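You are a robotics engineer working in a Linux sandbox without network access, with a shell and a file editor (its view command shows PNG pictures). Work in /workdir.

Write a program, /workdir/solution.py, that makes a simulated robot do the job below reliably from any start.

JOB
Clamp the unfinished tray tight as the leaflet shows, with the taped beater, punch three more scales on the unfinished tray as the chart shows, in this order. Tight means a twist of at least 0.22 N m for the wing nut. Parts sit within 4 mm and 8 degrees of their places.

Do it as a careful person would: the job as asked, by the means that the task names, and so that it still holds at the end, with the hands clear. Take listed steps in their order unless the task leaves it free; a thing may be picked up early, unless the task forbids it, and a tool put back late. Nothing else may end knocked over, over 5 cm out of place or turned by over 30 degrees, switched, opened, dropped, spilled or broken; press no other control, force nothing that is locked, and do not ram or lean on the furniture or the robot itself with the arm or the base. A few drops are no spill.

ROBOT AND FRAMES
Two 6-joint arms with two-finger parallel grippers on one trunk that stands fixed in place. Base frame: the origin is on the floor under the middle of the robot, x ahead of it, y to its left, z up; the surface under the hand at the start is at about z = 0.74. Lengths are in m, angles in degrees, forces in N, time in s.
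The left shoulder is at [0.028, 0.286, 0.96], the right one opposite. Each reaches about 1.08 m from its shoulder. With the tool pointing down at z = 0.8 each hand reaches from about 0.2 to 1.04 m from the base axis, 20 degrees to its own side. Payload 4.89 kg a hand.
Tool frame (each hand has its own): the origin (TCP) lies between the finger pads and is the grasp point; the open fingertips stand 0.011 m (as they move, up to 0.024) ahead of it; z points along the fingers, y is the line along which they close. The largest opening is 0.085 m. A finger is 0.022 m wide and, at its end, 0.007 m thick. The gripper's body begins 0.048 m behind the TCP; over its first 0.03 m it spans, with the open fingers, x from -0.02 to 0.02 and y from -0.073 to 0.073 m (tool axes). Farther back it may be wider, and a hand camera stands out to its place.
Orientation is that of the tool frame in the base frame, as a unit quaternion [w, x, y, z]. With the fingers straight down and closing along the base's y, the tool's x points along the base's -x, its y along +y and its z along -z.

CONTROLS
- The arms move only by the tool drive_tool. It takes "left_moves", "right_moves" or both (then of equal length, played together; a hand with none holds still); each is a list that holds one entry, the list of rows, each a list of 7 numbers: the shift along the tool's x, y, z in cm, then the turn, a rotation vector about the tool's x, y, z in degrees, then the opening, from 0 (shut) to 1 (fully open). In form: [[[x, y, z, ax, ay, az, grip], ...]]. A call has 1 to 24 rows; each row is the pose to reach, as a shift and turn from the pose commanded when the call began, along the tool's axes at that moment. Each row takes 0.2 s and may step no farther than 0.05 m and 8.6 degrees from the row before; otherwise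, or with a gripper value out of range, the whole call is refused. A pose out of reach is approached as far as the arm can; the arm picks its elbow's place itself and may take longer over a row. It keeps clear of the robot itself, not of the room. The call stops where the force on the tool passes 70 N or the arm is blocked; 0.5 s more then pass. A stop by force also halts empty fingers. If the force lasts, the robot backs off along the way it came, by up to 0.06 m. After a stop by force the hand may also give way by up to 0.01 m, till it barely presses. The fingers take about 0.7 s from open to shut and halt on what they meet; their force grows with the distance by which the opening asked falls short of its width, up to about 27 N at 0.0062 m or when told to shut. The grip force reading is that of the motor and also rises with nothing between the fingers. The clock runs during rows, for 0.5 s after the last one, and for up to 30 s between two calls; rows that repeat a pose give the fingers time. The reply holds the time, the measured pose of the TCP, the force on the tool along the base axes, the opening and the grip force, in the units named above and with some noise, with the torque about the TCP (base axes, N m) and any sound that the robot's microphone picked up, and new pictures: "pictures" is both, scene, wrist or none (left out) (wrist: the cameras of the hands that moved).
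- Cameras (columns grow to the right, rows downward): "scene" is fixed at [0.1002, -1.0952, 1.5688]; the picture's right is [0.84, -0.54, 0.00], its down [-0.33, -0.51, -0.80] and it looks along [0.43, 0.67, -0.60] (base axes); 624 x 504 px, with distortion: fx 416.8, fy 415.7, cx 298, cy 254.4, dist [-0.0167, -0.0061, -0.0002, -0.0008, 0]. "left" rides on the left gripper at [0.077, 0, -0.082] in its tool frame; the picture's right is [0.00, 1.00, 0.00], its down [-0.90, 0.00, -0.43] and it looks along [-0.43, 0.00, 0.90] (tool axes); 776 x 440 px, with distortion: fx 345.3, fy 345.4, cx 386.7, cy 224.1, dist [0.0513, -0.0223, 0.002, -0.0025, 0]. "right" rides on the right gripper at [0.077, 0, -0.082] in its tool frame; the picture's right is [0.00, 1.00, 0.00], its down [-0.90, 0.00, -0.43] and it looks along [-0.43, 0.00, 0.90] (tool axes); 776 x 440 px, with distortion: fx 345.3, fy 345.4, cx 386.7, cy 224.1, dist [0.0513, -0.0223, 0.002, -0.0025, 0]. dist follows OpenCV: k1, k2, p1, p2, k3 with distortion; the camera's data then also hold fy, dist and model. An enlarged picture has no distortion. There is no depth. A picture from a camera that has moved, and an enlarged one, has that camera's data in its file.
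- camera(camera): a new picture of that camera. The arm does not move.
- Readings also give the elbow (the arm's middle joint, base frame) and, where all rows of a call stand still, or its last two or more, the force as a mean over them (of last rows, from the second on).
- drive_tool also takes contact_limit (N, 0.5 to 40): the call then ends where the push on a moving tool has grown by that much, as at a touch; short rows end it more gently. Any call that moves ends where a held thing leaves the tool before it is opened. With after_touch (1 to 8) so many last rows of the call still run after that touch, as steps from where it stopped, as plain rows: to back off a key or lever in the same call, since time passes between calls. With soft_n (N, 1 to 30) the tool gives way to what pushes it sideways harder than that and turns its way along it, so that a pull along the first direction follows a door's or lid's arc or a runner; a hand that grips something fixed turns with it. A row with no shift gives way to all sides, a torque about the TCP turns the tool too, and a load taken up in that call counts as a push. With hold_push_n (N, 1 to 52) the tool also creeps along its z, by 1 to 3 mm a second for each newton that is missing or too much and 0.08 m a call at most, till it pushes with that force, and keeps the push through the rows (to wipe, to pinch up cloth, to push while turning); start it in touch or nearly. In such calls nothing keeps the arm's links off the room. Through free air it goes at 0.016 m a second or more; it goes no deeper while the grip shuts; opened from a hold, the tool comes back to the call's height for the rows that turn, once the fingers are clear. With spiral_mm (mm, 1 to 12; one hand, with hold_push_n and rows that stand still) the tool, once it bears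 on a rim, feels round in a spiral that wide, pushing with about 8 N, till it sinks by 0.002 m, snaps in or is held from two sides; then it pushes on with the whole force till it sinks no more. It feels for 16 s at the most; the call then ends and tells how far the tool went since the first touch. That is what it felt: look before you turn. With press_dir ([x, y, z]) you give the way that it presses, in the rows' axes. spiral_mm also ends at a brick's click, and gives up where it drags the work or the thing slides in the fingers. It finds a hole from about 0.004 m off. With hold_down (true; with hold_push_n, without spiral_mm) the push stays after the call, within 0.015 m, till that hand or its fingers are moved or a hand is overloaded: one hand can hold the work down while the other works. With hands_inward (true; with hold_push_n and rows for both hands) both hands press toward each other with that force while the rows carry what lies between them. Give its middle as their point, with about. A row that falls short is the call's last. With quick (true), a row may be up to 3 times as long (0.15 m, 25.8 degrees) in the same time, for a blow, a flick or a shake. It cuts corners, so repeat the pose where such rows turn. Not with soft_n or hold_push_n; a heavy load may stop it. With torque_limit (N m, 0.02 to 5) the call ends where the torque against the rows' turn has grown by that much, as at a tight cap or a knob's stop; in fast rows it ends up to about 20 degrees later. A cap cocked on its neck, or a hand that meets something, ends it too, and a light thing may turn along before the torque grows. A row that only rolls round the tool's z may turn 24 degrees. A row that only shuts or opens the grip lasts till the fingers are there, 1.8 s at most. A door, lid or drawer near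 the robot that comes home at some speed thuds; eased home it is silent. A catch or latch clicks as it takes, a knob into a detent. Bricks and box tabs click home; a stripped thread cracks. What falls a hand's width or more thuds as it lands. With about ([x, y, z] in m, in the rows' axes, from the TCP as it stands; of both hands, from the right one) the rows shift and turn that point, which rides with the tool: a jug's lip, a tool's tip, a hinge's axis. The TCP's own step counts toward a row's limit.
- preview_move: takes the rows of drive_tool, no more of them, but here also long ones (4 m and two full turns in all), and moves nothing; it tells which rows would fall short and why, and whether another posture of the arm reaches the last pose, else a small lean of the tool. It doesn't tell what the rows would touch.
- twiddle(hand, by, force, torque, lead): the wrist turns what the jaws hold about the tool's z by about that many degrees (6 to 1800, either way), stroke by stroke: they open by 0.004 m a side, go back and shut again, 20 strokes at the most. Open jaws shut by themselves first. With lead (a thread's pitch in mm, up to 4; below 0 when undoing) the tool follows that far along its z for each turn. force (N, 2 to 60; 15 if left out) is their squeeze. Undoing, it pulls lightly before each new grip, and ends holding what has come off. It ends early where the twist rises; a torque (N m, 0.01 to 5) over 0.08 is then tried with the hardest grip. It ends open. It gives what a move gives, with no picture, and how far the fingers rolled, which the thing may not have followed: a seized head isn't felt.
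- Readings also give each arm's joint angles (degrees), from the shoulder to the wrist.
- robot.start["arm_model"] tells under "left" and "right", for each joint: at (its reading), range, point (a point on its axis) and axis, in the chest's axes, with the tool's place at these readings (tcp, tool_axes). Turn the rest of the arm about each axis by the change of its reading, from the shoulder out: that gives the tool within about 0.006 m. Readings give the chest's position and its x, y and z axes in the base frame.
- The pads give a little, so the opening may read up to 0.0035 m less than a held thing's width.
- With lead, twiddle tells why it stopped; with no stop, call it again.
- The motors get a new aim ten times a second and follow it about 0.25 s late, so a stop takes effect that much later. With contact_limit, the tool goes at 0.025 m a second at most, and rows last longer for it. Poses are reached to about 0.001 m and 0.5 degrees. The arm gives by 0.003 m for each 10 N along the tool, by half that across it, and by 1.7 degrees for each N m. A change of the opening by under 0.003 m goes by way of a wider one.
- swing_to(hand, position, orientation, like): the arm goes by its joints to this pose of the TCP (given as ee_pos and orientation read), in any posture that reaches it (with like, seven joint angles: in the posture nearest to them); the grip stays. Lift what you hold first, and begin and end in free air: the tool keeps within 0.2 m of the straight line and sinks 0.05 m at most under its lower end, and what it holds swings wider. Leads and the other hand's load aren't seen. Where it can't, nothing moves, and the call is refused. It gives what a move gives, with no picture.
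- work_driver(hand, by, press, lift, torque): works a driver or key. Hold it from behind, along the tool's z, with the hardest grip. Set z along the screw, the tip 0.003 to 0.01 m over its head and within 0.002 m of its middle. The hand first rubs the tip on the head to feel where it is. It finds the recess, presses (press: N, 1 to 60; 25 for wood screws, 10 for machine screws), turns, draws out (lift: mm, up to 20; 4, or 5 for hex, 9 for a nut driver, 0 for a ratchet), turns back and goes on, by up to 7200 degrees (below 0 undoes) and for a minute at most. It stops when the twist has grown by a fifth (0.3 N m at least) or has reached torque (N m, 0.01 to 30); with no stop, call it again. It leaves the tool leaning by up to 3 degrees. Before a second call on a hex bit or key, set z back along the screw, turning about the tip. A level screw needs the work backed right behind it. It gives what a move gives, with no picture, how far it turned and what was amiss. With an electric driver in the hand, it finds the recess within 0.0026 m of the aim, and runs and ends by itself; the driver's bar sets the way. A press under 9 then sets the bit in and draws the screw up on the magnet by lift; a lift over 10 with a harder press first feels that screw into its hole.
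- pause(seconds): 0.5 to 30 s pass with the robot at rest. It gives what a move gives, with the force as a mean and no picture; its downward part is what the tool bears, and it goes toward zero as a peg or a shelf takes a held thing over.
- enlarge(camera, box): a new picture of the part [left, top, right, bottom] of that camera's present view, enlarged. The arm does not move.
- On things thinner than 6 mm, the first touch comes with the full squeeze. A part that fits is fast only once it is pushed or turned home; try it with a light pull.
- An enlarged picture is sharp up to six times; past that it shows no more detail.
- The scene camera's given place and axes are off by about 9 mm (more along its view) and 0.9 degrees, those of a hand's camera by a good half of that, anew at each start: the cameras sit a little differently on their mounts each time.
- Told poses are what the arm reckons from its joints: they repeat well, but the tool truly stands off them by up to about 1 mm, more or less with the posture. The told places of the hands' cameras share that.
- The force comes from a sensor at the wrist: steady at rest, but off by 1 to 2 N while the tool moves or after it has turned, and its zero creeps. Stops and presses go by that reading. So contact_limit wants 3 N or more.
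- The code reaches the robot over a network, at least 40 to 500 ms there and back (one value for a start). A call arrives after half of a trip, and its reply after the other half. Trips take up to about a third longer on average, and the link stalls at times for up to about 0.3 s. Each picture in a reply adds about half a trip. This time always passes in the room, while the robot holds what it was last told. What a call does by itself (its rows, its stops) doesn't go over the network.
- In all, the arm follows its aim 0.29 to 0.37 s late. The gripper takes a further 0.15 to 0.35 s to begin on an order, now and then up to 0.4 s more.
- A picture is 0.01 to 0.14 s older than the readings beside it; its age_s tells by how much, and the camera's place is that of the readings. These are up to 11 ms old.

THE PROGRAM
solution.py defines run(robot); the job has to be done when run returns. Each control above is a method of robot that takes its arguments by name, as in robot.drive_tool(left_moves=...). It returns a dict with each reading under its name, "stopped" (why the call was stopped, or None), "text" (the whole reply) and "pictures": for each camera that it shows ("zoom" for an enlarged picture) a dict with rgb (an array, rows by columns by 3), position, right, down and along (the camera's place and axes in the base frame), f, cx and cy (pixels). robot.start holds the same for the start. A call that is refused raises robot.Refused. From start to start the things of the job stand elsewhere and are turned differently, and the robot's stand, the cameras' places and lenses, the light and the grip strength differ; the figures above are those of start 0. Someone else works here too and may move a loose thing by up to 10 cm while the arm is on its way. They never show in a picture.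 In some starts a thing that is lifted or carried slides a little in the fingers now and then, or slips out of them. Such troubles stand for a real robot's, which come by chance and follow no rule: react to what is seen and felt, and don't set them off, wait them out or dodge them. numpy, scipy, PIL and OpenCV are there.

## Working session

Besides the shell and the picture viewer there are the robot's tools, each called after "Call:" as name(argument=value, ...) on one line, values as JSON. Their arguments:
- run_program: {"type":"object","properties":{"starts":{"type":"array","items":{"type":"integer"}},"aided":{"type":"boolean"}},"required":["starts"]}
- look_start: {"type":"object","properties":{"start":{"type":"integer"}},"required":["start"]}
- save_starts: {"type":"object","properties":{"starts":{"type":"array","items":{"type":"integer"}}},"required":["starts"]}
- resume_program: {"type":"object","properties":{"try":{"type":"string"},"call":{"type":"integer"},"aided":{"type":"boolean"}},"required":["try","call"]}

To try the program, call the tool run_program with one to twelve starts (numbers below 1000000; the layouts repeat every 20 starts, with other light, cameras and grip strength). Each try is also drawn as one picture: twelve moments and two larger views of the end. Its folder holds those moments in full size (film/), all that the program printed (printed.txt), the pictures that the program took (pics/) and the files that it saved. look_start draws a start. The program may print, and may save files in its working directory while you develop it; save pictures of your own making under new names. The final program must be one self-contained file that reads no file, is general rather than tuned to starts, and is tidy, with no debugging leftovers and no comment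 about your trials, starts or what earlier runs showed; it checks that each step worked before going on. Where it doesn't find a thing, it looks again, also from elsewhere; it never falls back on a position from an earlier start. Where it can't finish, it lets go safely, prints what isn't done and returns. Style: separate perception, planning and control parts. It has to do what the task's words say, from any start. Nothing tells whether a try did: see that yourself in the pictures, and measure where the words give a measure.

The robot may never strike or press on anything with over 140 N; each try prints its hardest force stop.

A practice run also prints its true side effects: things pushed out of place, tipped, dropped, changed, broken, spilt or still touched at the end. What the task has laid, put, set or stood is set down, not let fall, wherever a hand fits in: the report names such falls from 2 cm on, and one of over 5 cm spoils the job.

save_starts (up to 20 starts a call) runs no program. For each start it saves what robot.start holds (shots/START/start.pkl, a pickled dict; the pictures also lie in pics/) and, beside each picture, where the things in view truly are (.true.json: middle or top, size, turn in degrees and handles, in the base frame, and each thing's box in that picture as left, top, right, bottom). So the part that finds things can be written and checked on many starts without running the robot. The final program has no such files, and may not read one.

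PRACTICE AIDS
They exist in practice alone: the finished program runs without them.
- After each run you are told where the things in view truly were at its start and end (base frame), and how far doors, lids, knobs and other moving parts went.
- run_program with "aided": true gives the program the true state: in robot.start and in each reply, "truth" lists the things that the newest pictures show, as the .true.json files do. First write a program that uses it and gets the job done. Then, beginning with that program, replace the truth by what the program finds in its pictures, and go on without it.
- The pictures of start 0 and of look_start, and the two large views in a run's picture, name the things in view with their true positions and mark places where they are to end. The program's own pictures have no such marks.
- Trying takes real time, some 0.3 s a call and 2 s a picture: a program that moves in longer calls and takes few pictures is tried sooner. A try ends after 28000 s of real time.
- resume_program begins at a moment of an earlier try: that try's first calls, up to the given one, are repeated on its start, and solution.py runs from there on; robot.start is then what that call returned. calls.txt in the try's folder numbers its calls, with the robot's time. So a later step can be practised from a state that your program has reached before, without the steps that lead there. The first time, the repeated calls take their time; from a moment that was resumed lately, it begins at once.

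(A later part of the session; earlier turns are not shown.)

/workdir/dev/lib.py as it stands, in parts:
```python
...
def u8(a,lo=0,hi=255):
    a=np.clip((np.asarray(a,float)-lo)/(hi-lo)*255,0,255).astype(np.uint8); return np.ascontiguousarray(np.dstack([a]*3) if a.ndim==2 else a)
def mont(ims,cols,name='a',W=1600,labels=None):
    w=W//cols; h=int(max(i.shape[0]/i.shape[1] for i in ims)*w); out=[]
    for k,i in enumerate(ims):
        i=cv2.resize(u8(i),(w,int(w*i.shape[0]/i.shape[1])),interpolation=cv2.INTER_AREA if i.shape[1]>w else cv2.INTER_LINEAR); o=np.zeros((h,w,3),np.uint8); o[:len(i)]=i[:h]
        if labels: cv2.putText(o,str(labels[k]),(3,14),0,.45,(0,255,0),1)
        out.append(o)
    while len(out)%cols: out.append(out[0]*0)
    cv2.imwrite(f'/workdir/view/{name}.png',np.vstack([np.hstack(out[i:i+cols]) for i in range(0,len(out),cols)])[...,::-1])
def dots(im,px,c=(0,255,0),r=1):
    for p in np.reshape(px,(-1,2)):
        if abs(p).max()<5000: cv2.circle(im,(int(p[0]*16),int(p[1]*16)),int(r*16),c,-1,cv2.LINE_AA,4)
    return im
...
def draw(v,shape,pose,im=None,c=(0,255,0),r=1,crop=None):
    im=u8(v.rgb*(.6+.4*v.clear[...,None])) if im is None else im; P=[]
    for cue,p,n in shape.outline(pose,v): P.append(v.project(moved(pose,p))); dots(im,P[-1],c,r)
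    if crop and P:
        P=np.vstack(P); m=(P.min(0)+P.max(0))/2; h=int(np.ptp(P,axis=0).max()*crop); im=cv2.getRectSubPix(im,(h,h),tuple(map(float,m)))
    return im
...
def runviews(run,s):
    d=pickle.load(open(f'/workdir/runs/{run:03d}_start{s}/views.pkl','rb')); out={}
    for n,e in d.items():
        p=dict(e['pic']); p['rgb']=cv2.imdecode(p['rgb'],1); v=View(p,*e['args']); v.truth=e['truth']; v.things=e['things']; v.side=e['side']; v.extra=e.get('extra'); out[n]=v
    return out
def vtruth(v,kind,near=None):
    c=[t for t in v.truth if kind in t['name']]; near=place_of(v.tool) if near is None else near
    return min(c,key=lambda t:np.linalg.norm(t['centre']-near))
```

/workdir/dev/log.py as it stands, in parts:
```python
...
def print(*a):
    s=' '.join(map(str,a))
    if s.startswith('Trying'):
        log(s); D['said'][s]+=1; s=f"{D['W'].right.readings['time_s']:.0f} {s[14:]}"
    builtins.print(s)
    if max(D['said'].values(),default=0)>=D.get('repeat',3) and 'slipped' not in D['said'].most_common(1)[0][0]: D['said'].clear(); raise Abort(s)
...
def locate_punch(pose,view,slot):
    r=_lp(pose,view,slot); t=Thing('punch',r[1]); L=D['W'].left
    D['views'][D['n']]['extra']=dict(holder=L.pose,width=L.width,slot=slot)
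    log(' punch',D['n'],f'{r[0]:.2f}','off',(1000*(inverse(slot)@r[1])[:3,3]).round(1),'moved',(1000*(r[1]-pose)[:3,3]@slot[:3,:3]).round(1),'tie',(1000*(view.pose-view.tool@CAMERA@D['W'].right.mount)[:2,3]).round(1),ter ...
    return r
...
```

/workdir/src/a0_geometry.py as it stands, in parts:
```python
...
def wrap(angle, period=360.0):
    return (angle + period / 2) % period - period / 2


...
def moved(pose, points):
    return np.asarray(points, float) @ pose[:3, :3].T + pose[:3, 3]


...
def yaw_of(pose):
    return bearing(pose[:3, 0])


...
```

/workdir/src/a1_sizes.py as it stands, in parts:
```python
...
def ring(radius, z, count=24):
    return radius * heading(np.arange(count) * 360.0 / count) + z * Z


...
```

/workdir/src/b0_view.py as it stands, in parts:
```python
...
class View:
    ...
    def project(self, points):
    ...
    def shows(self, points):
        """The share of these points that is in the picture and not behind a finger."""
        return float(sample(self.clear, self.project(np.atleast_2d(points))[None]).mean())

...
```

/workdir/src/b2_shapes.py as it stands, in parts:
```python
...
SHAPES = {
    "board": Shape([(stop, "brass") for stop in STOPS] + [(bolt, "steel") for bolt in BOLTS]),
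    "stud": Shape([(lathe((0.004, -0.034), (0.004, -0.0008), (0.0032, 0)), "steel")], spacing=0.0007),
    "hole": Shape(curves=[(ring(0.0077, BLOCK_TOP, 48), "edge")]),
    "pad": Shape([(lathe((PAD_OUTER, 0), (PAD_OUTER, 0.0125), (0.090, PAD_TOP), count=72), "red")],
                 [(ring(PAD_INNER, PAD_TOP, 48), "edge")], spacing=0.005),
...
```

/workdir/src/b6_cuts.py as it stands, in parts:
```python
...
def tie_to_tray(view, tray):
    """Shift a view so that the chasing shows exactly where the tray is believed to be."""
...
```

```bash
cd /workdir; for s in 0 5 13; do grep -E "tighten|run_down" runs/044_start$s/log.txt | cut -c1-260; done; grep -E "roll" runs/044_start0/log.txt | sed -n '2p;6p;12p;14p;24p'; echo; awk '$1>780' runs/044_start11/log.txt | grep -v -E "call|touch" | cut -c1-190
```

```text
 503.1 run_down 205 True -22.7
 603.9 run_down 237 True -22.7
 638.0 tighten 258 0.41 35 | -123:0.00 -153:0.01 -178:0.12 180:0.00 178:0.00 176:-0.01 174:-0.01 172:0.08 170:0.22 168:0.31 166:0.31 164:0.30 162:0.27 160:0.39 158:0.40 157:0.42 174:-0.03
 673.2 tighten 280 0.43 35 | -35:0.00 -65:0.00 -84:0.08 -86:0.15 -88:0.20 -90:0.23 -92:0.23 -94:0.25 -96:0.27 -98:0.27 -100:0.30 -102:0.34 -104:0.35 -106:0.32 -107:0.39 -110:0.43 -92:-0.01
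 692.4 tighten 291 0.54 35 | -158:0.01 172:0.01 158:0.09 157:0.26 155:0.39 153:0.55 171:-0.02
 711.3 tighten 301 0.48 35 | -64:0.00 -94:0.01 -108:0.09 -109:0.38 -111:0.49 -93:-0.02
 722.4 == checkpoint tighten_nuts 306
 602.1 run_down 258 True -22.7
 701.8 run_down 290 True -22.7
 735.2 tighten 312 0.42 35 | -127:0.00 -157:0.00 -177:0.07 -179:0.15 179:0.19 177:0.19 175:0.20 173:0.23 172:0.23 169:0.25 167:0.28 166:0.32 163:0.33 161:0.35 159:0.35 157:0.39 156:0.42 -175:0.00
 767.5 tighten 331 0.42 35 | -62:0.01 -92:-0.01 -116:0.04 -117:0.13 -119:0.19 -121:0.21 -123:0.23 -125:0.24 -127:0.27 -129:0.31 -131:0.33 -133:0.34 -135:0.37 -137:0.41 -108:-0.01
 784.6 tighten 341 0.46 35 | -160:0.01 170:-0.01 157:0.08 156:0.29 154:0.45 169:0.01
 792.8 == checkpoint tighten_nuts 345
 555.8 run_down 225 True -22.7
 656.4 run_down 257 True -22.7
 690.4 tighten 278 0.42 35 | -92:0.00 -123:0.02 -148:0.09 -150:0.17 -152:0.18 -154:0.24 -155:0.23 -158:0.26 -159:0.29 -161:0.31 -164:0.36 -165:0.37 -167:0.37 -169:0.37 -171:0.40 -173:0.44 -159:0.00
 722.9 tighten 297 0.43 35 | -63:0.00 -93:-0.01 -115:0.01 -117:0.11 -119:0.19 -121:0.20 -123:0.21 -125:0.25 -127:0.27 -129:0.29 -131:0.35 -133:0.35 -135:0.37 -137:0.42 -122:0.01
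 739.9 tighten 307 0.45 35 | -128:0.00 -158:0.01 -171:0.06 -173:0.29 -175:0.46 -161:-0.01
 748.7 == checkpoint tighten_nuts 311
 422.7   roll 124.7 w 0.0452 F [-6.3 -4.2 -6. ] T [ 0.88 -0.76  0.06]
 451.7   roll 124.7 w 0.0456 F [-6.4 -3.7 -6.4] T [ 0.83 -0.74  0.06]
 494.2   roll 124.6 w 0.0456 F [-6.7 -4.1 -6.5] T [ 0.87 -0.7   0.05]
 514.7   roll 90.9 w 0.0452 F [-1.4 -1.9 -2. ] T [ 0.24 -0.28  0.04]
 587.6   roll 90.6 w 0.0452 F [-5.  -7.1 -6.3] T [ 0.96 -0.78  0.06]

 786.5  punch 351 0.13 off [ 0.1 -0.2 -0. ] moved [ 0.3 -0.3 -0.1] tie [ 0.1 -0. ] err[ 0.6  0.4 -0. ] yaw0.8 tilt 0.4/2 F [-0.4  0.4  3.1]
 799.7 strike 356 
 801.4  cut 358 0.68
 801.4  cut 358 0.00
 801.4 == checkpoint tools358 358
 805.2  load 361 beater slid [-1.6  0.1  0.3] 0.1 err[ 0.4  0.4 -0.9] yaw-0.3 tilt 8.9/9
 812.6  punch 366 0.15 off [-0.3  0.2  0.1] moved [-0.4  0.   0.3] tie [ 0.1 -0.1] err[0.9 0.3 0.1] yaw0.4 tilt 0.1/2 F [-0.7  0.3  2.7]
 826.1 strike 371 
 826.1  load 372 beater slid [-1.6  0.   0.6] 0.2 err[ 0.1  0.4 -1.1] yaw0.3 tilt 9.2/9
 826.1  punch 373 0.12 off [-1.1 -0.4 -0.1] moved [-0.3  0.9 -0.5] tie [-0.1 -0.1] err[ 1.2  0.2 -0.1] yaw0.1 tilt 0.4/1 F [-0.3  0.1  4. ]
 833.7  punch 378 0.13 off [0.7 0.4 0.1] moved [ 0.2 -0.1  0.2] tie [-0.1 -0.1] err[0.5 0.4 0.1] yaw0.6 tilt 0.1/2 F [-0.3  0.2  2.9]
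 839.2  punch 383 0.13 off [ 0.2 -0.   0.1] moved [ 0.1 -0.   0.2] tie [-0.1 -0.1] err[1.4 0.1 0.1] yaw0.1 tilt 0.1/2 F [0.  0.4 2.8]
 852.9 strike 388 
 852.9  load 389 beater slid [-1.3  0.   1.3] 1.0 err[ 0.5 -0.1 -0.9] yaw0.3 tilt 7.7/8
 852.9  punch 390 0.14 off [ 0.1  0.5 -0.1] moved [ 0.2  0.2 -0.3] tie [0.1 0. ] err[ 1.   0.  -0.1] yaw0.4 tilt 0.4/2 F [0.5 0.4 3.6]
 867.6 strike 396 
 869.3  cut 398 0.68
 869.3  cut 398 0.78
 869.3 == checkpoint tools398 398
 872.3  load 401 beater slid [-1.6 -0.2  1.3] 0.5 err[ 0.  -0.3 -1.1] yaw-0.4 tilt 7.6/8
 879.9  punch 406 0.12 off [-0.8  0.9 -0.1] moved [-0.3  0.4 -0.6] tie [0.2 0.3] err[ 1.1  0.6 -1.1] yaw-0.1 tilt 0.4/1 F [0.2 0.6 2.5]
 885.6  punch 411 0.14 off [-1.  -0.1 -0.1] moved [-0.9  0.2 -0.6] tie [0.2 0.3] err[ 2.3  0.8 -1.1] yaw-0.1 tilt 0.5/1 F [0.2 0.4 2.6]
 891.1  punch 416 0.16 off [-0.1  0.1 -0. ] moved [0.3 0.2 0.2] tie [0.2 0.3] err[ 1.5  0.3 -1. ] yaw0.4 tilt 0.4/2 F [-0.2  0.3  2.7]
 905.6 strike 422 
 905.6  load 423 beater slid [-1.3  0.1  1.3] 0.9 err[ 0.8  0.3 -0.9] yaw0.1 tilt 6.2/6
 909.6  load 425 beater slid [-0.4 -0.3 -0.1] 0.5 err[ 0.8 -0.7 -1.6] yaw-0.1 tilt 0.5/0
 916.2  confirm 430 beater 0.76 (490.1,-681.3,740.0 y-45.2 t0.0) err[ 1.1 -1.3  0. ] yaw-0.2 tilt 0.0/0 
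 916.2 put 430 (490.0,-680.0,740.0 y-45.0 t0.0) 
 918.3  confirm 432 beater 0.84 (488.9,-680.0,740.0 y-45.2 t0.0) err[-0.1 -0.   0. ] yaw-0.2 tilt 0.0/0 
 924.4 take 435 beater (475.0,-665.5,764.0 y134.8 t179.5) w 0.0469 cost 0 
 929.9  load 438 beater slid [-0.2  0.   0.7] 0.5 err[-0.3  0.2 -0.6] yaw0.2 tilt 0.7/0
 929.9  punch 439 0.15 off [-0.2  0.4 -0.1] moved [-0.6 -0.1 -0.2] tie [ 0.3 -0.1] err[ 1.8  0.3 -1.1] yaw0.2 tilt 0.4/2 F [0.6 0.6 1.1]
 943.6 strike 444 
 943.6  load 445 beater slid [-3.4  0.   3.5] 0.8 err[ 0.2 -0.2 -1.5] yaw0.1 tilt 1.4/1
 943.6  punch 446 0.19 off [-0.5  0.4 -0.1] moved [-0.6 -0.2 -0.7] tie [-0.   0.4] err[ 2.   0.5 -1.1] yaw0.1 tilt 0.4/2 F [-0.1  0.3 -0.1]
 957.2 strike 451 
 958.9  cut 453 0.78
 958.9  cut 453 0.88
 984.9  confirm 463 punch 0.77 (639.8,-69.1,748.0 y-44.9 t0.0) err[ 0.8 -1.1  0. ] yaw0.1 tilt 0.0/3 
 984.9 put 463 (639.8,-69.1,748.0 y-44.9 t0.0) 
1002.1  load 469 beater slid [-3.9 -0.1  0.4] 0.3 err[-0.4 -0.6 -0.4] yaw0.2 tilt 0.2/1
1009.4  confirm 474 beater 0.79 (514.4,46.6,740.0 y5.1 t0.0) err[-0.6 -0.4  0. ] yaw0.1 tilt 0.0/0 
1009.4 put 474 (514.4,46.6,740.0 y5.2 t0.0) 
1021.9  confirm 478 punch 0.35 (639.8,-69.1,748.0 y-44.9 t0.0) err[ 0.8 -1.1  0. ] yaw0.1 tilt 0.0/3 !the punch is no longer where it was
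1021.9 take 478 punch (638.9,-69.2,899.8 y135.3 t179.7) w 0.0304 cost 0 !the punch is no longer where it was
1021.9 Trying again: the punch is no longer where it was.
1038.3  inspect 484 punch 0.67 (639.4,-68.1,748.0 y-44.9 t0.0) err[ 0.4 -0.1  0. ] yaw0.1 tilt 0.0/3 
1048.8  confirm 487 punch 0.43 (639.4,-68.1,748.0 y-44.9 t0.0) err[ 0.4 -0.1  0. ] yaw0.1 tilt 0.0/3 !the punch is no longer where it was
1048.8 take 487 punch (639.1,-68.7,900.1 y135.1 t179.6) w 0.0304 cost 0 !the punch is no longer where it was
1048.8 Trying again: the punch is no longer where it was.
1064.7  inspect 493 punch 0.65 (639.3,-68.1,748.0 y-44.9 t0.0) err[ 0.3 -0.1  0. ] yaw0.1 tilt 0.0/3 
1075.0  confirm 496 punch 0.48 (640.3,-69.0,748.0 y-44.9 t0.0) err[ 1.3 -1.   0. ] yaw0.1 tilt 0.0/3 
1080.7 take 499 punch (640.2,-69.4,846.8 y134.7 t179.7) w 0.0105 cost 0 
```

```bash
cd /workdir/dev; for s in 2 6 7 9 13 14 15; do echo == $s; grep -E "  punch |strike" ../runs/044_start$s/log.txt | cut -c1-165 | head -6; done; cat > t13.py <<'E'
from lib import *
I=[];L=[]
for s in (11,2,6,7,9,13,14,15):
    V=runviews(44,s); ns=[n for n,v in V.items() if v.extra and 'slot' in v.extra]
    for n in ns[:1]:
        v=V[n]; T=[p for k,p in v.things if k=='tray'][0]; P=[p for k,p in v.things if k=='punch'][0]; tie_to_tray(v,T); sc,Q=locate_punch(P,v,v.extra['slot'])
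        im=draw(v,SHAPES['punch'],Q,r=1); I.append(im[:,90:690]); L.append((s,n))
mont(I,3,labels=L,W=1800)
E
python t13.py
```

```text
== 2
 976.8  punch 390 0.10 off [-2.4  1.4  0.2] moved [-2.8  1.3  0.1] tie [0.4 0.1] err[1.8 1.8 0.2] yaw-0.2 tilt 2.9/3 F [-0.4  0.4  2.8]
 983.4  punch 395 0.11 off [-1.8  1.4  0.1] moved [-2.1  1.1 -0.2] tie [0.4 0.1] err[3.1 2.3 0.1] yaw-0.3 tilt 1.5/6 F [-0.3  0.3  2.9]
 990.0  punch 400 0.12 off [-5.3  1.2  0.3] moved [-5.3  1.5  0.6] tie [0.4 0.1] err[4.6 4.1 0.2] yaw0.3 tilt 3.6/7 F [-0.2  0.   3.2]
 997.1  punch 405 0.18 off [12.3 -2.9  0.9] moved [11.8 -2.7  1.6] tie [0.4 0.1] err[ 0.5 -0.4  1.5] yaw-0.3 tilt 7.4/11 F [0.  0.1 2.9]
1003.8  punch 410 0.12 off [ 5.   0.7 -0.2] moved [ 5.3  0.7 -1.5] tie [0.4 0.1] err[-3.4 -6.8 -0.2] yaw-0.3 tilt 2.3/4 F [-0.1  0.4  3.4]
== 6
 919.8  punch 366 0.05 off [ 2.9  0.6 -0.2] moved [ 2.5  0.4 -0.2] tie [ 0.2 -0. ] err[-3.5 -5.3 -0.2] yaw-0.4 tilt 2.0/4 F [-0.5  0.2  2.5]
 926.5  punch 371 0.05 off [ 0.9  0.5 -0. ] moved [0.8 0.4 0.2] tie [ 0.2 -0. ] err[-3.4 -5.9 -0. ] yaw-0.5 tilt 0.7/6 F [-0.1  0.4  2.8]
 933.0  punch 376 0.05 off [1. 1. 0.] moved [ 0.5  1.1 -0.2] tie [ 0.2 -0. ] err[-3.9 -6.1 -0. ] yaw-0.0 tilt 0.9/6 F [-0.4  0.3  3.3]
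 939.7  punch 381 0.08 off [-0.7  1.6  0. ] moved [-0.3  0.7  0.1] tie [ 0.2 -0. ] err[-3.8 -6.3  0. ] yaw-0.4 tilt 0.7/6 F [-0.3  0.1  3.2]
 946.4  punch 386 0.09 off [1.1 0.6 0.1] moved [0.9 0.4 0.1] tie [ 0.2 -0. ] err[-3.2 -6.   0.1] yaw-0.5 tilt 0.9/6 F [-0.3 -0.1  3.2]
== 7
 883.2  punch 370 0.05 off [ 2.3  1.8 -0.1] moved [2.4 1.  0.1] tie [-0.1 -0. ] err[-3.6 -6.  -0.1] yaw-0.4 tilt 1.6/4 F [-0.2 -0.1  2.8]
 889.2  punch 375 0.06 off [-0.3  2.3  0.1] moved [ 0.2  2.  -0.1] tie [-0. -0.] err[-2.5 -6.9  0.1] yaw0.1 tilt 1.5/6 F [-0.3  0.5  2.8]
 895.2  punch 380 0.08 off [-0.5  2.   0.1] moved [-1.1  1.2  0.2] tie [-0.1 -0. ] err[-2.4 -6.1  0.1] yaw-0.4 tilt 1.0/6 F [-0.6  0.3  2.8]
 901.2  punch 385 0.09 off [-0.5  0.5 -0. ] moved [-0.4  0.8 -0.3] tie [-0.1 -0. ] err[-2.2 -6.2 -0. ] yaw0.3 tilt 0.5/7 F [-0.5  0.3  3.3]
 907.4  punch 390 0.08 off [2.1 0.9 0. ] moved [1.7 0.7 0. ] tie [-0.1 -0. ] err[-1.7 -6.8  0. ] yaw-0.9 tilt 1.3/7 F [-0.7  0.4  3. ]
== 9
 920.0  punch 344 0.11 off [-1.9 -0.3  0.1] moved [-1.9 -0.2 -0.1] tie [-0.5 -0.5] err[-0.5 -0.   0.1] yaw-44.4 tilt 0.9/1 F [-0.4 -0.2  3.3]
 926.8  punch 349 0.10 off [-0.9 -0.4  0.1] moved [-1.4 -0.7 -0. ] tie [-0.5 -0.5] err[-0.3  1.3  0.1] yaw-44.3 tilt 0.8/2 F [-0.3 -0.5  3.2]
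 933.7  punch 354 0.14 off [-3.6  0.5  0.2] moved [-3.1  0.2  0.3] tie [-0.6 -0.5] err[0.8 2.2 0.1] yaw-44.7 tilt 2.3/3 F [-0.5  0.4  3. ]
 940.6  punch 359 0.17 off [-1.1  0.1  0.1] moved [-1.5 -0.1 -0.4] tie [-0.6 -0.5] err[1.2 2.4 0.1] yaw-45.3 tilt 0.5/6 F [-0.3  0.1  2.7]
 947.6  punch 364 0.15 off [-0.4  0.   0.1] moved [-0.9  0.2  0.4] tie [-0.6 -0.5] err[1.8 3.2 0.1] yaw-44.9 tilt 0.1/7 F [-0.4  0.   4. ]
 962.4 strike 369 
== 13
 859.8  punch 357 0.08 off [-3.8  2.2 -0.1] moved [-3.9  2.  -0.3] tie [-0.2  0.4] err[ 3.4  3.1 -0.2] yaw179.7 tilt 2.7/2 F [ 0.5 -0.1  1.6]
 865.3  punch 362 0.08 off [-2.8  1.9 -0.2] moved [-3.   1.9 -0.1] tie [-0.2  0.4] err[ 7.2  6.9 -0.3] yaw179.6 tilt 3.1/4 F [0.2 0.  2.8]
1049.6  punch 434 0.05 off [ 0.  -2.2 -0.3] moved [ 0.2 -2.  -0.7] tie [-0.2  0.3] err[-5.  -6.4 -0.5] yaw89.9 tilt 5.3/1 F [0.7 0.2 2.6]
1055.5  punch 439 0.06 off [-5.9 -1.4 -0.3] moved [-5.  -0.9 -0.7] tie [-0.2  0.3] err[-0.   0.6 -0.4] yaw90.5 tilt 3.7/5 F [-0.6  0.3  3.3]
1061.2  punch 444 0.07 off [-7.4  2.3  0.4] moved [-8.3  1.9  1.1] tie [-0.2  0.3] err[2.1 2.9 0.2] yaw90.5 tilt 5.5/1 F [-0.2  0.3  3.3]
1067.3  punch 449 0.11 off [-6.2  1.3  0.3] moved [-7.   1.8  0.2] tie [-0.2  0.3] err[4.3 4.9 0.2] yaw90.1 tilt 4.5/7 F [1.1 0.5 2.9]
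== 14
 754.5  punch 320 0.06 off [-0.5  1.   0.1] moved [-0.2  1.4  0.2] tie [-0.3 -0.1] err[-0.2 -0.4  0.1] yaw-44.6 tilt 0.4/1 F [-0.1  0.6  2.8]
 760.0  punch 325 0.06 off [-0.5  0.3  0.1] moved [-0.9  0.1 -0.1] tie [-0.3 -0.1] err[0.2 0.  0.1] yaw-44.5 tilt 0.4/2 F [-0.2  0.   3.4]
 774.3 strike 330 
 774.3  punch 332 0.07 off [-1.5 -0.1  0.1] moved [-0.9 -0.2 -0. ] tie [-0.2 -0.2] err[0.4 0.7 0.1] yaw-44.7 tilt 0.6/2 F [-0.2  0.2  4.2]
 781.7  punch 337 0.07 off [-0.3 -0.2  0.1] moved [-1.1  0.4 -0.1] tie [-0.2 -0.3] err[0.9 0.7 0.1] yaw-44.7 tilt 0.4/3 F [-0.5  0.4  3. ]
 795.6 strike 342 
== 15
 804.2  punch 317 0.08 off [-2.3  1.   0.1] moved [-2.5  1.1 -0. ] tie [-0.5 -0.4] err[0.8 0.9 0. ] yaw-44.6 tilt 1.3/1 F [-0.6 -0.2  3.4]
 810.6  punch 322 0.07 off [-0.2  0.3  0.1] moved [-0.9  0.1 -0.1] tie [-0.5 -0.4] err[1.6 0.7 0.1] yaw-45.0 tilt 0.6/2 F [-0.4  0.1  3. ]
 824.5 strike 327 
 824.5  punch 329 0.08 off [-2.1  0.8  0.1] moved [-1.6  0.4  0.1] tie [-0.2 -0.1] err[1.4 1.4 0.1] yaw-44.9 tilt 1.7/2 F [-0.6  0.6  3.7]
 833.4  punch 334 0.10 off [-3.   0.5  0.2] moved [-3.3  0.8  0.1] tie [-0.3 -0.1] err[2.6 3.  0.1] yaw-44.8 tilt 1.9/4 F [-0.7  0.2  3.4]
 839.9  punch 339 0.12 off [-4.4  0.1  0.2] moved [-4.5  0.4  0.5] tie [-0.3 -0.1] err[4.6 4.5 0.2] yaw-45.1 tilt 3.0/6 F [-0.9  0.2  3.4]
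```

View /workdir/view/a.png

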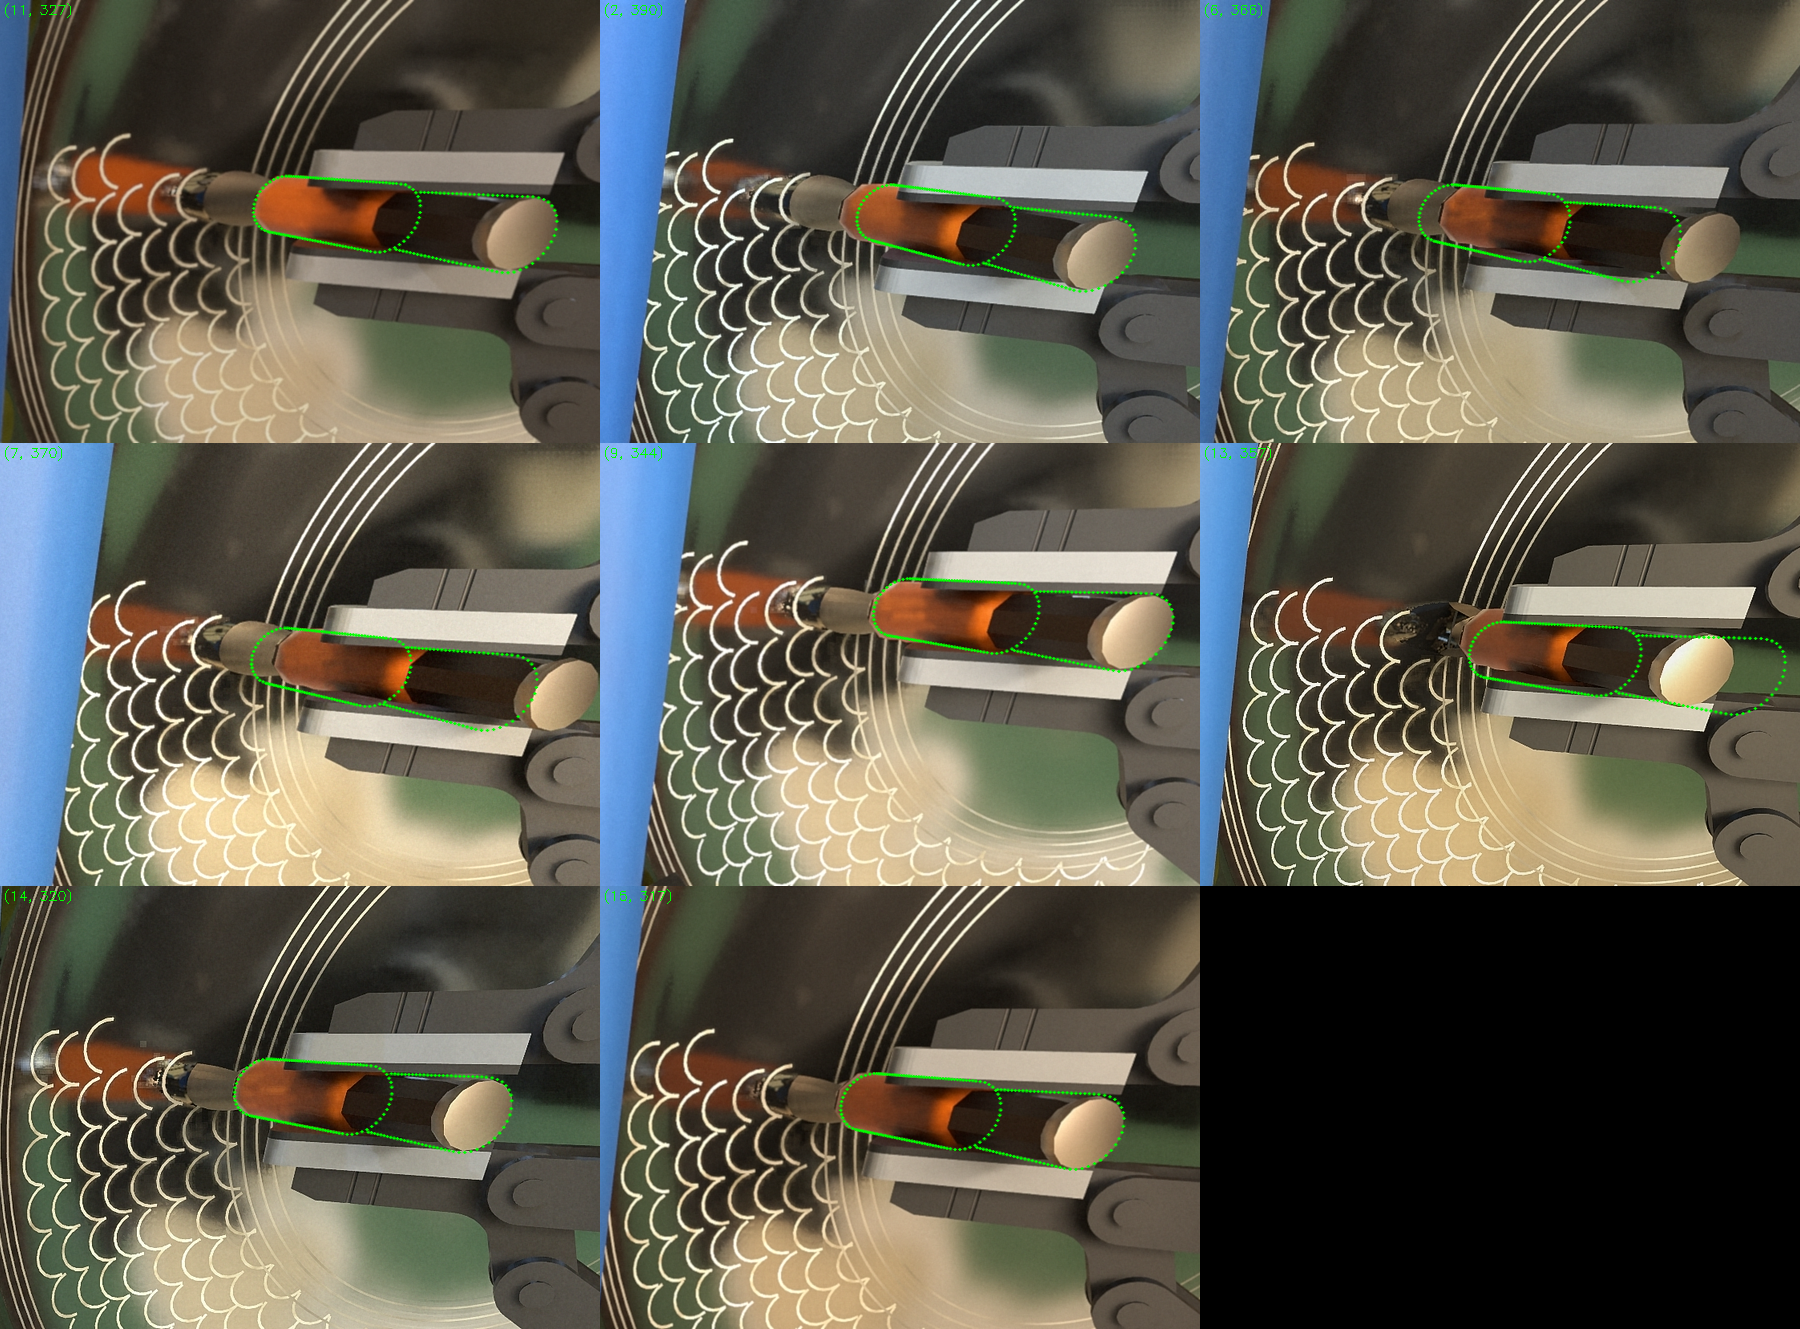

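```bash
cd /workdir/dev; cat > t13.py <<'E'
from lib import *
I=[];L=[]
for s in (0,1,2,4,5,6,7,9,11,13,14,15):
    V=runviews(44,s); ns=[n for n,v in V.items() if v.extra and 'spin' in v.extra]
    for n in ns[:2]:
        v=V[n]; P=[p for k,p in v.things if k=='punch'][0]; t=vtruth(v,'punch')
        im=u8(v.rgb); dots(im,v.project(moved(P,np.vstack([ring(.0064,0,12),ring(.0066,.025,12)]))),r=1.5); I.append(im[:,200:580]); L.append((s,n,round(wrap(t['yaw']-yaw_of(P))),t['tilt']))
mont(I,5,labels=L,W=1700)
E
python t13.py
```

```text
(no output)
```

View /workdir/view/a.png

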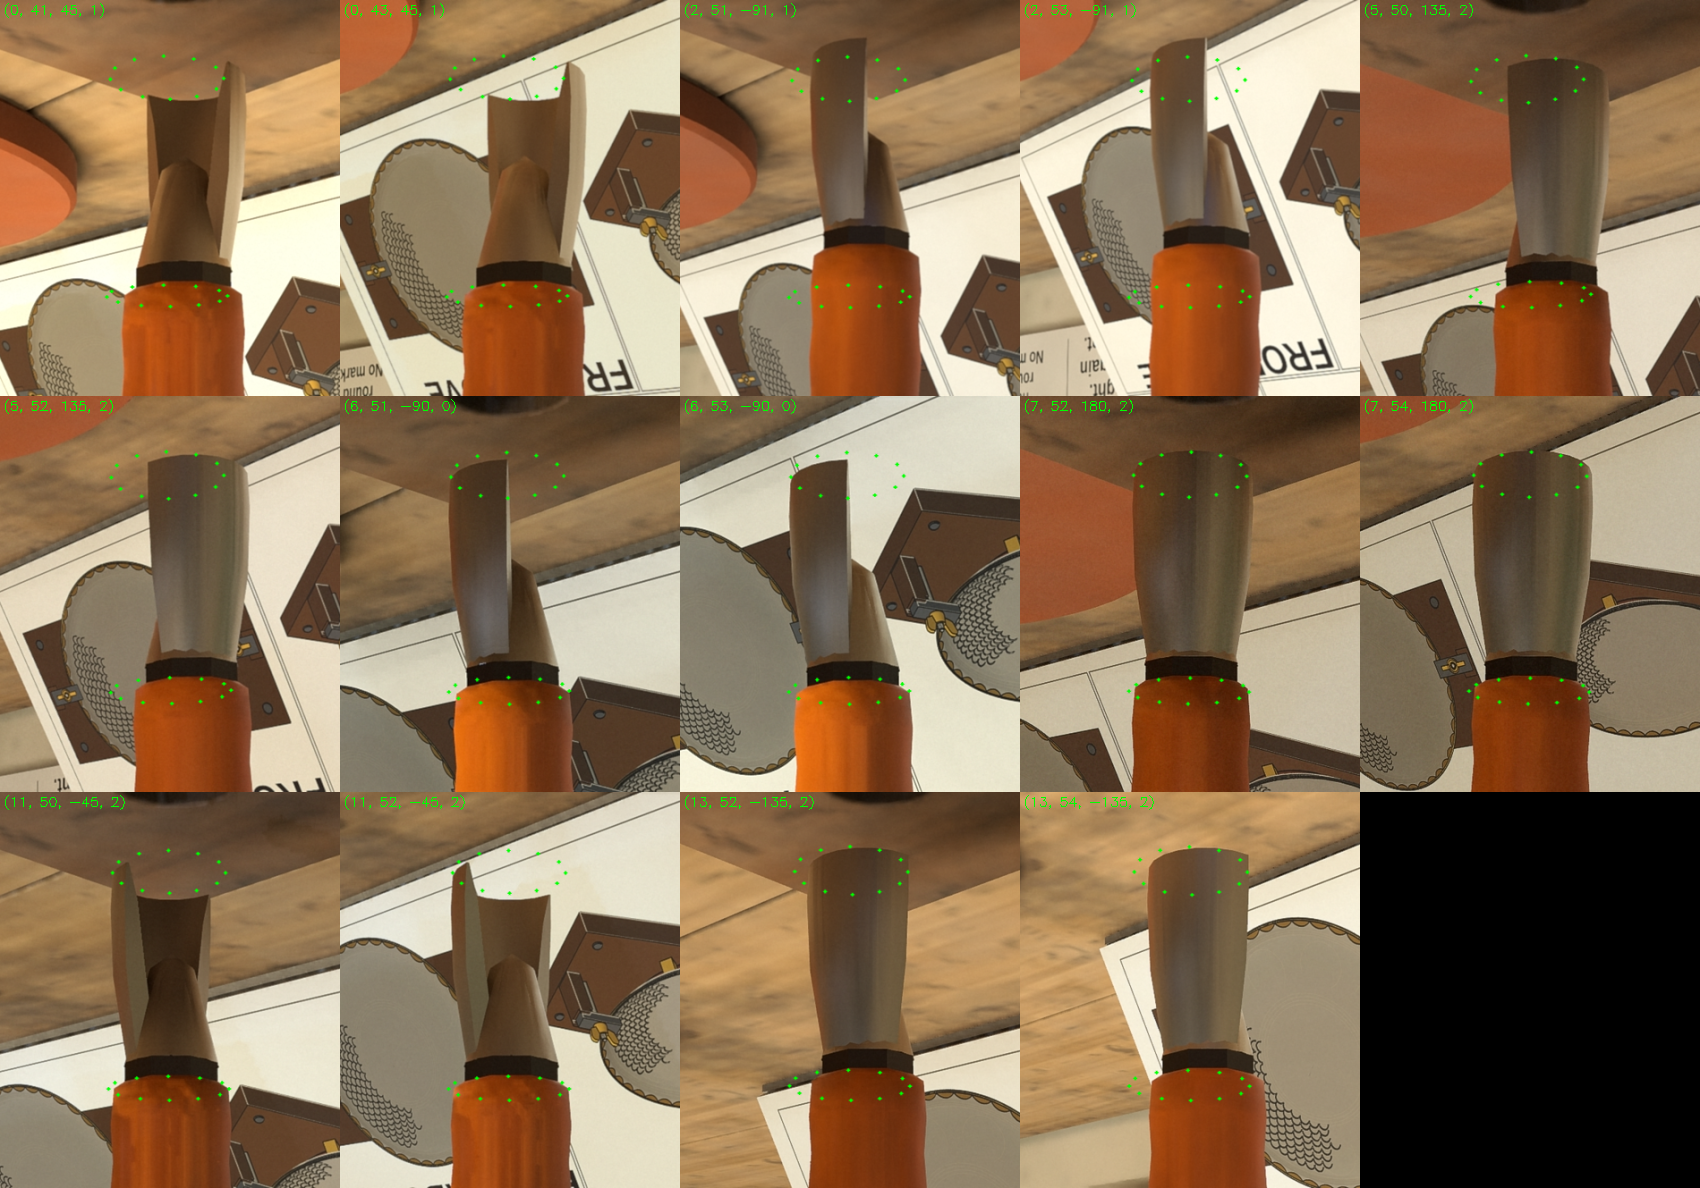

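```bash
cd /workdir; f() { awk -v a=$2 -v b=$3 '$1>a && $1<b' runs/044_start$1/log.txt | grep -v checkpoint | sed 's/the commanded pose.*//; s/the force on the tool changed by as much as was asked;//' | cut -c1-175; echo; }; f 0 125 215; f 5 835 900; f 6 946 1030; f 7 907 1005; f 4 900 1020
```

```text
 128.4    call 49 ['contact_limit'] stopped in row 3 (left hand):  
 129.7   touch True left [ 0.   0.  21.9] F [1.1 0.3 0.4]
 129.7 put 49 (640.1,29.9,748.0 y-45.1 t0.0) !the punch does not go down into its place
 142.8    call 54 ['contact_limit'] stopped in row 18 (left hand):  
 147.0   touch True left [ 0.1  0.4 26.7] F [0.  0.1 0. ]
 162.0  confirm 59 pad 0.85 (689.1,-206.3,740.0 y0.3 t0.0) err[ 0.1 -0.3  0. ] yaw168.3 tilt 0.0/0 
 166.1   touch False left [ 0.1 -0.3  0.4] F [ 0.  -0.1  0.3]
 168.0 take 62 pad (689.4,-272.6,763.8 y-179.7 t180.0) w 0.052 cost 0 
 172.8  load 65 pad slid [-0.3 -1.  -0. ] 0.0 err[0.3 0.3 0.1] yaw168.3 tilt 0.3/0
 174.5    call 67 ['contact_limit'] stopped in row 13 (right hand):  
 177.6   touch True left [0.3 0.1 8.4] F [ 0.4  0.3 -2. ]
 180.7  confirm 70 pad 0.78 (455.0,-129.3,770.0 y-0.0 t0.0) err[-0.   0.7  0. ] yaw168.0 tilt 0.0/0 
 180.7 put 70 (455.0,-130.0,770.0 y-0.0 t0.0) 
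 187.5  confirm 72 strap 0.88 (311.7,-108.8,740.0 y54.5 t0.0) err[-0.3  0.2  0. ] yaw-0.5 tilt 0.0/0 
 191.6   touch False left [-0.1 -0.  -0.6] F [-0.4  0.5  0.2]
 193.3 take 75 strap (297.6,-128.4,765.9 y-125.5 t179.9) w 0.024 cost 7 
 199.7  load 78 strap slid [ 0.3 -0.   0. ] 0.0 err[-0.4  0.3  0.4] yaw-0.1 tilt 0.2/0
 201.4    call 80 ['contact_limit'] stopped in row 7 (right hand):  
 203.3   touch True left [ 0.2 -0.1  8.1] F [-0.2 -0.1  0.9]
 206.3  confirm 83 strap 0.88 (700.4,-109.9,740.0 y45.0 t0.0) err[0.4 0.1 0. ] yaw0.0 tilt 0.0/0 
 206.3 put 83 (700.0,-110.0,740.0 y45.0 t0.0) 

 842.2  confirm 366 punch 0.77 (688.1,-20.6,747.9 y-44.7 t0.2) err[-0.7  0.4 -0.1] yaw0.3 tilt 0.2/0 
 846.3   touch False left [-0.3 -0.3 -0.2] F [ 0.2 -1.3  0.8]
 848.2 take 369 punch (681.4,-13.9,814.6 y135.7 t124.9) w 0.0123 cost 0 
 859.5  load 374 beater slid [0.1 0.1 3.3] 3.1 err[-0.   0.5 -0.6] yaw0.5 tilt 3.2/3
 861.5 Trying again: the left hand fell short of its goal.
 864.8    call 377 [] stopped in row 10 (left hand): the held thing left the tool; 
 869.0 put 378 (689.4,-19.5,748.0 y-44.9 t0.0) !the punch slipped out of the fingers
 878.4    call 383 [] stopped in row 8 (right hand): the held thing left the tool; 
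 882.3 put 384 (578.0,122.2,740.0 y2.3 t0.0) !the beater slipped out of the fingers
 893.1  inspect 389 punch 0.00 LOST err[68.  50.3 90. ] yaw-67.0 tilt 0.5/90 

 946.4  punch 386 0.09 off [1.1 0.6 0.1] moved [0.9 0.4 0.1] tie [ 0.2 -0. ] err[-3.2 -6.   0.1] yaw-0.5 tilt 0.9/6 F [-0.3 -0.1  3.2]
 946.4 Trying again: the punch does not come to stand on its place.
 959.5    call 391 ['contact_limit'] stopped in row 6 (left hand):  
 961.5   touch True left [-0.4  0.8 45.6] F [ 0.7 -0.4  1.9]
 961.5    call 392 ['hold_push_n', 'spiral_mm', 'press_dir'] stopped in row 2 (left hand): it sank and bears again, or is held from two sides; 
 969.7    call 393 ['contact_limit'] stopped in row 4 (left hand):  
 971.2   touch True left [ 0.   0.  22.8] F [ 0.5 -0.2  1.5]
 971.2 put 393 (590.5,80.3,748.0 y-45.0 t0.0) !the punch does not go down into its place
 985.8    call 398 ['contact_limit'] stopped in row 6 (left hand):  
 987.7   touch True left [ 0.9 -0.3 62. ] F [ 3.  -0.6 -0.4]
1007.4  load 405 beater slid [-0.2 -0.   0.6] 0.2 err[ 0.1  0.3 -1.9] yaw0.2 tilt 0.3/0
1009.7    call 407 ['contact_limit'] stopped in row 8 (right hand):  
1012.0   touch True left [0.1 0.1 6.3] F [ 0.4  0.  -2.2]
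1015.6  confirm 410 beater 0.81 (392.3,228.5,740.0 y-0.9 t0.0) err[-0.7 -0.5  0. ] yaw0.1 tilt 0.0/0 
1015.6 put 410 (392.5,229.1,740.0 y-0.9 t0.0) 
1026.5  inspect 415 punch 0.67 (586.1,44.7,757.1 y29.5 t103.4) err[ 0.6 -1.  -0.1] yaw-146.5 tilt 103.4/90 
1026.5 Trying again: there is no way to take the punch.
1026.5 Trying again: there is no way to take the punch.
1026.5 Trying again: there is no way to take the punch.
1026.5 ABORT
1026.5 end calls 415 cpu 63

 907.4  punch 390 0.08 off [2.1 0.9 0. ] moved [1.7 0.7 0. ] tie [-0.1 -0. ] err[-1.7 -6.8  0. ] yaw-0.9 tilt 1.3/7 F [-0.7  0.4  3. ]
 907.4 Trying again: the punch does not come to stand on its place.
 920.0    call 395 ['contact_limit'] stopped in row 6 (left hand):  
 921.9   touch True left [ 0.4  0.  45.3] F [0.9 0.3 0.8]
 921.9    call 396 ['hold_push_n', 'spiral_mm', 'press_dir'] stopped in row 2 (left hand): it sank and bears again, or is held from two sides; 
 929.8    call 397 ['contact_limit'] stopped in row 3 (left hand):  
 931.1   touch True left [ 0.   0.  22.4] F [ 0.6 -0.4  0.6]
 931.1 put 397 (640.0,80.7,748.0 y-45.0 t0.0) !the punch does not go down into its place
 945.0    call 402 ['contact_limit'] stopped in row 20 (left hand):  
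 949.7   touch True left [ 0.2 -0.8 26.7] F [-0.5  0.2  1.3]
 968.3  load 409 beater slid [-0.2 -0.2 -0.4] 0.4 err[ 0.  -0.  -0.1] yaw-0.1 tilt 0.2/0
 970.5    call 411 ['contact_limit'] stopped in row 7 (right hand):  
 972.6   touch True left [-0.2  0.4  7.5] F [0.  0.1 0.1]
 976.3  confirm 414 beater 0.76 (526.3,200.9,740.0 y-14.0 t0.0) err[-0.7 -0.1  0. ] yaw-0.0 tilt 0.0/0 
 976.3 put 414 (526.6,201.0,740.0 y-14.2 t0.0) 
 986.2  inspect 419 punch 0.47 (720.8,28.9,746.6 y86.0 t90.0) err[1.1 5.8 0.6] yaw89.0 tilt 90.0/90 
 999.6  confirm 422 punch 0.29 (720.8,28.9,746.6 y86.0 t90.0) err[1.1 5.8 0.6] yaw89.0 tilt 90.0/90 !the punch is no longer where it was
 999.6 take 422 punch (725.0,101.8,824.1 y85.8 t144.9) w 0.03 cost 0 !the punch is no longer where it was
 999.6 Trying again: the punch is no longer where it was.

 905.2   touch False left [ 0.8  0.2 -0.1] F [ 0.2 -0.2  0.4]
 905.2  nut 373 77.76638724132002 err[-1.2 -0.4  0.1] yaw-0.5 tilt 0.0/0
 906.8    call 375 ['torque_limit'] stopped in row 9 (right hand): the torque grew by the amount asked; 
 913.1    call 379 [] stopped in row 2 (right hand): the held thing left the tool; 
 915.9 tighten 380 0.47000000000000003 35 | -129:0.00 -158:-0.01 -172:0.11 -173:0.31 -175:0.38 -177:0.46 -162:0.00
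 924.8  inspect 384 tray 1.14 (451.7,-181.3,784.0 y-91.3 t0.0) err[-1.3 -1.3  0. ] yaw0.7 tilt 0.0/0 
 936.6  confirm 388 punch 0.57 (631.4,-17.0,748.0 y0.0 t0.0) err[-7.6  3.   0. ] yaw0.0 tilt 0.0/2 
 936.6 take 388 punch (640.6,-12.5,870.6 y-179.7 t179.6) w 0.0304 cost 0 !the punch lies otherwise than planned for
 936.6 Trying again: the punch lies otherwise than planned for.
 942.2  confirm 392 punch 0.59 (631.4,-17.5,748.0 y0.0 t0.0) err[-7.6  2.5  0. ] yaw0.0 tilt 0.0/2 
 946.7   touch False left [ 0.1  0.5 -0.1] F [-0.2 -0.3  0.5]
 948.3 take 395 punch (631.3,-18.0,815.5 y-179.7 t179.7) w 0.0125 cost 0 
 953.0    call 399 ['contact_limit'] stopped in row 6 (left hand):  
 954.9   touch True left [ 0.3 -0.1 46.1] F [0.4 0.4 1.2]
 972.2    call 401 ['contact_limit'] stopped in row 3 (left hand):  
 973.6   touch True left [-0.3 -0.1 45.9] F [ 0.3 -0.1  1. ]
 973.6 put 401 (638.2,-21.7,748.0 y0.0 t0.0) !the punch does not go down into its place
 973.6 Trying again: the punch does not go down into its place.
 973.6    call 402 ['contact_limit'] stopped in row 4 (left hand):  
 975.1   touch True left [ -0.6   0.7 113.5] F [0.4 0.4 0.8]
 992.6  inspect 409 punch 0.58 (558.6,-49.8,784.0 y97.8 t83.1) err[4.2 0.5 0.8] yaw-22.2 tilt 83.1/106 
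 997.6  confirm 411 punch 0.72 (562.3,-53.1,784.0 y105.0 t83.1) err[4.6 2.2 0.8] yaw-15.0 tilt 83.1/106 
1002.1   touch False left [0.3 0.4 0.1] F [ 0.1 -0.4  0.3]
1004.1 take 414 punch (602.6,-24.8,809.2 y-112.8 t179.2) w 0.0125 cost 15 
1013.6   touch False left [-0.3  0.3  0. ] F [0.5 2.1 6.6]
1017.7  confirm 421 punch 0.32 (654.1,-157.1,748.2 y52.8 t83.1) err[6.  4.  7.9] yaw-51.2 tilt 83.1/90 !the punch is no longer where it was
1017.7 put 421 (654.1,-157.1,748.2 y52.8 t83.1) !the punch is no longer where it was
1017.7 Trying again: the punch is no longer where it was.
```

```bash
cd /workdir; ls runs/044_start5/film runs/044_start0/film; sed -n '369,380p' runs/044_start5/calls.txt; cd dev; cat > t13.py <<'E'
from lib import *
I=[];L=[]
for s,ns in ((5,(374,)),):
    V=runviews(44,s)
    for n in ns: I.append(V[n].rgb); L.append((s,n)); print(V[n].things[0],[(t['name'],t['centre'],t['tilt']) for t in V[n].truth])
for s in (0,5,9):
    V=runviews(44,s); last=None
    for n,v in V.items():
        c=[t for t in v.truth if 'punch' in t['name']]
        if c and (last is None or np.linalg.norm(np.subtract(c[0]['centre'],last))>.02): last=c[0]['centre']; print(s,n,last,c[0]['tilt'])
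        if c and c[0]['tilt']>45 and v.shows([c[0]['centre']]) and sum(l[0]==s for l in L)<3: I.append(dots(u8(v.rgb),v.project(c[0]['centre']+ring(.06,0,8)),r=2)); L.append((s,n))
mont(I,3,labels=L,W=1700)
E
python t13.py
```

```text
runs/044_start0/film:
00_0s.png
01_41s.png
02_95s.png
03_147s.png
04_213s.png
05_307s.png
06_382s.png
07_541s.png
08_743s.png
09_975s.png
10_1087s.png
11_1205s.png

runs/044_start5/film:
00_0s.png
01_42s.png
02_102s.png
03_171s.png
04_248s.png
05_350s.png
06_488s.png
07_674s.png
08_881s.png
09_1090s.png
10_1276s.png
11_1447s.png
369 848.2 s drive_tool
370 850.2 s drive_tool
371 855.0 s drive_tool
372 856.1 s drive_tool
373 859.5 s drive_tool
374 859.5 s enlarge
375 861.5 s drive_tool
376 864.8 s drive_tool
377 867.5 s drive_tool
378 869.0 s pause
379 870.3 s drive_tool
380 872.0 s drive_tool
('punch', array([[-0.553 ,  0.8332, -0.003 ,  0.4605],
       [-0.8332, -0.553 , -0.    , -0.2495],
       [-0.0017,  0.0025,  1.    ,  0.8242],
       [ 0.    ,  0.    ,  0.    ,  1.    ]])) [('ring pad', [0.505, -0.18, 0.777], 0), ('unfinished tray', [0.506, -0.18, 0.805], 0), ('clamp strap', [0.505, 0.0, 0.832], 0), ('clamp strap', [0.505, -0.359, 0.832], 1), ('wing nut', [0.505, -0.001, 0.851], 0), ('wing nut', [0.505, -0.359, 0.851], 0), ('taped beater', [0.464, -0.39, 0.936], 3), ('orange punch', [0.471, -0.233, 0.847], 17)]
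0 3 [0.639, 0.03, 0.796] 2
0 41 [0.64, 0.031, 0.846] 1
0 43 [0.641, 0.031, 0.906] 1
0 59 [0.73, 0.046, 0.746] 90
5 3 [0.689, -0.02, 0.796] 2
5 50 [0.692, -0.021, 0.846] 2
5 52 [0.692, -0.02, 0.906] 2
5 61 [0.69, -0.021, 0.796] 2
5 374 [0.471, -0.233, 0.847] 17
5 387 [0.468, -0.224, 0.801] 90
9 3 [0.739, 0.03, 0.796] 2
9 339 [0.511, -0.2, 0.873] 1
9 344 [0.512, -0.2, 0.843] 1
9 395 [0.508, -0.205, 0.871] 10
9 397 [0.538, -0.224, 0.873] 9
9 399 [0.479, -0.186, 0.873] 9
9 405 [0.509, -0.205, 0.843] 9
9 424 [0.508, -0.205, 0.872] 9
9 426 [0.538, -0.224, 0.873] 9
9 428 [0.478, -0.186, 0.874] 9
9 434 [0.509, -0.205, 0.843] 9
9 473 [0.731, 0.129, 0.746] 90
```

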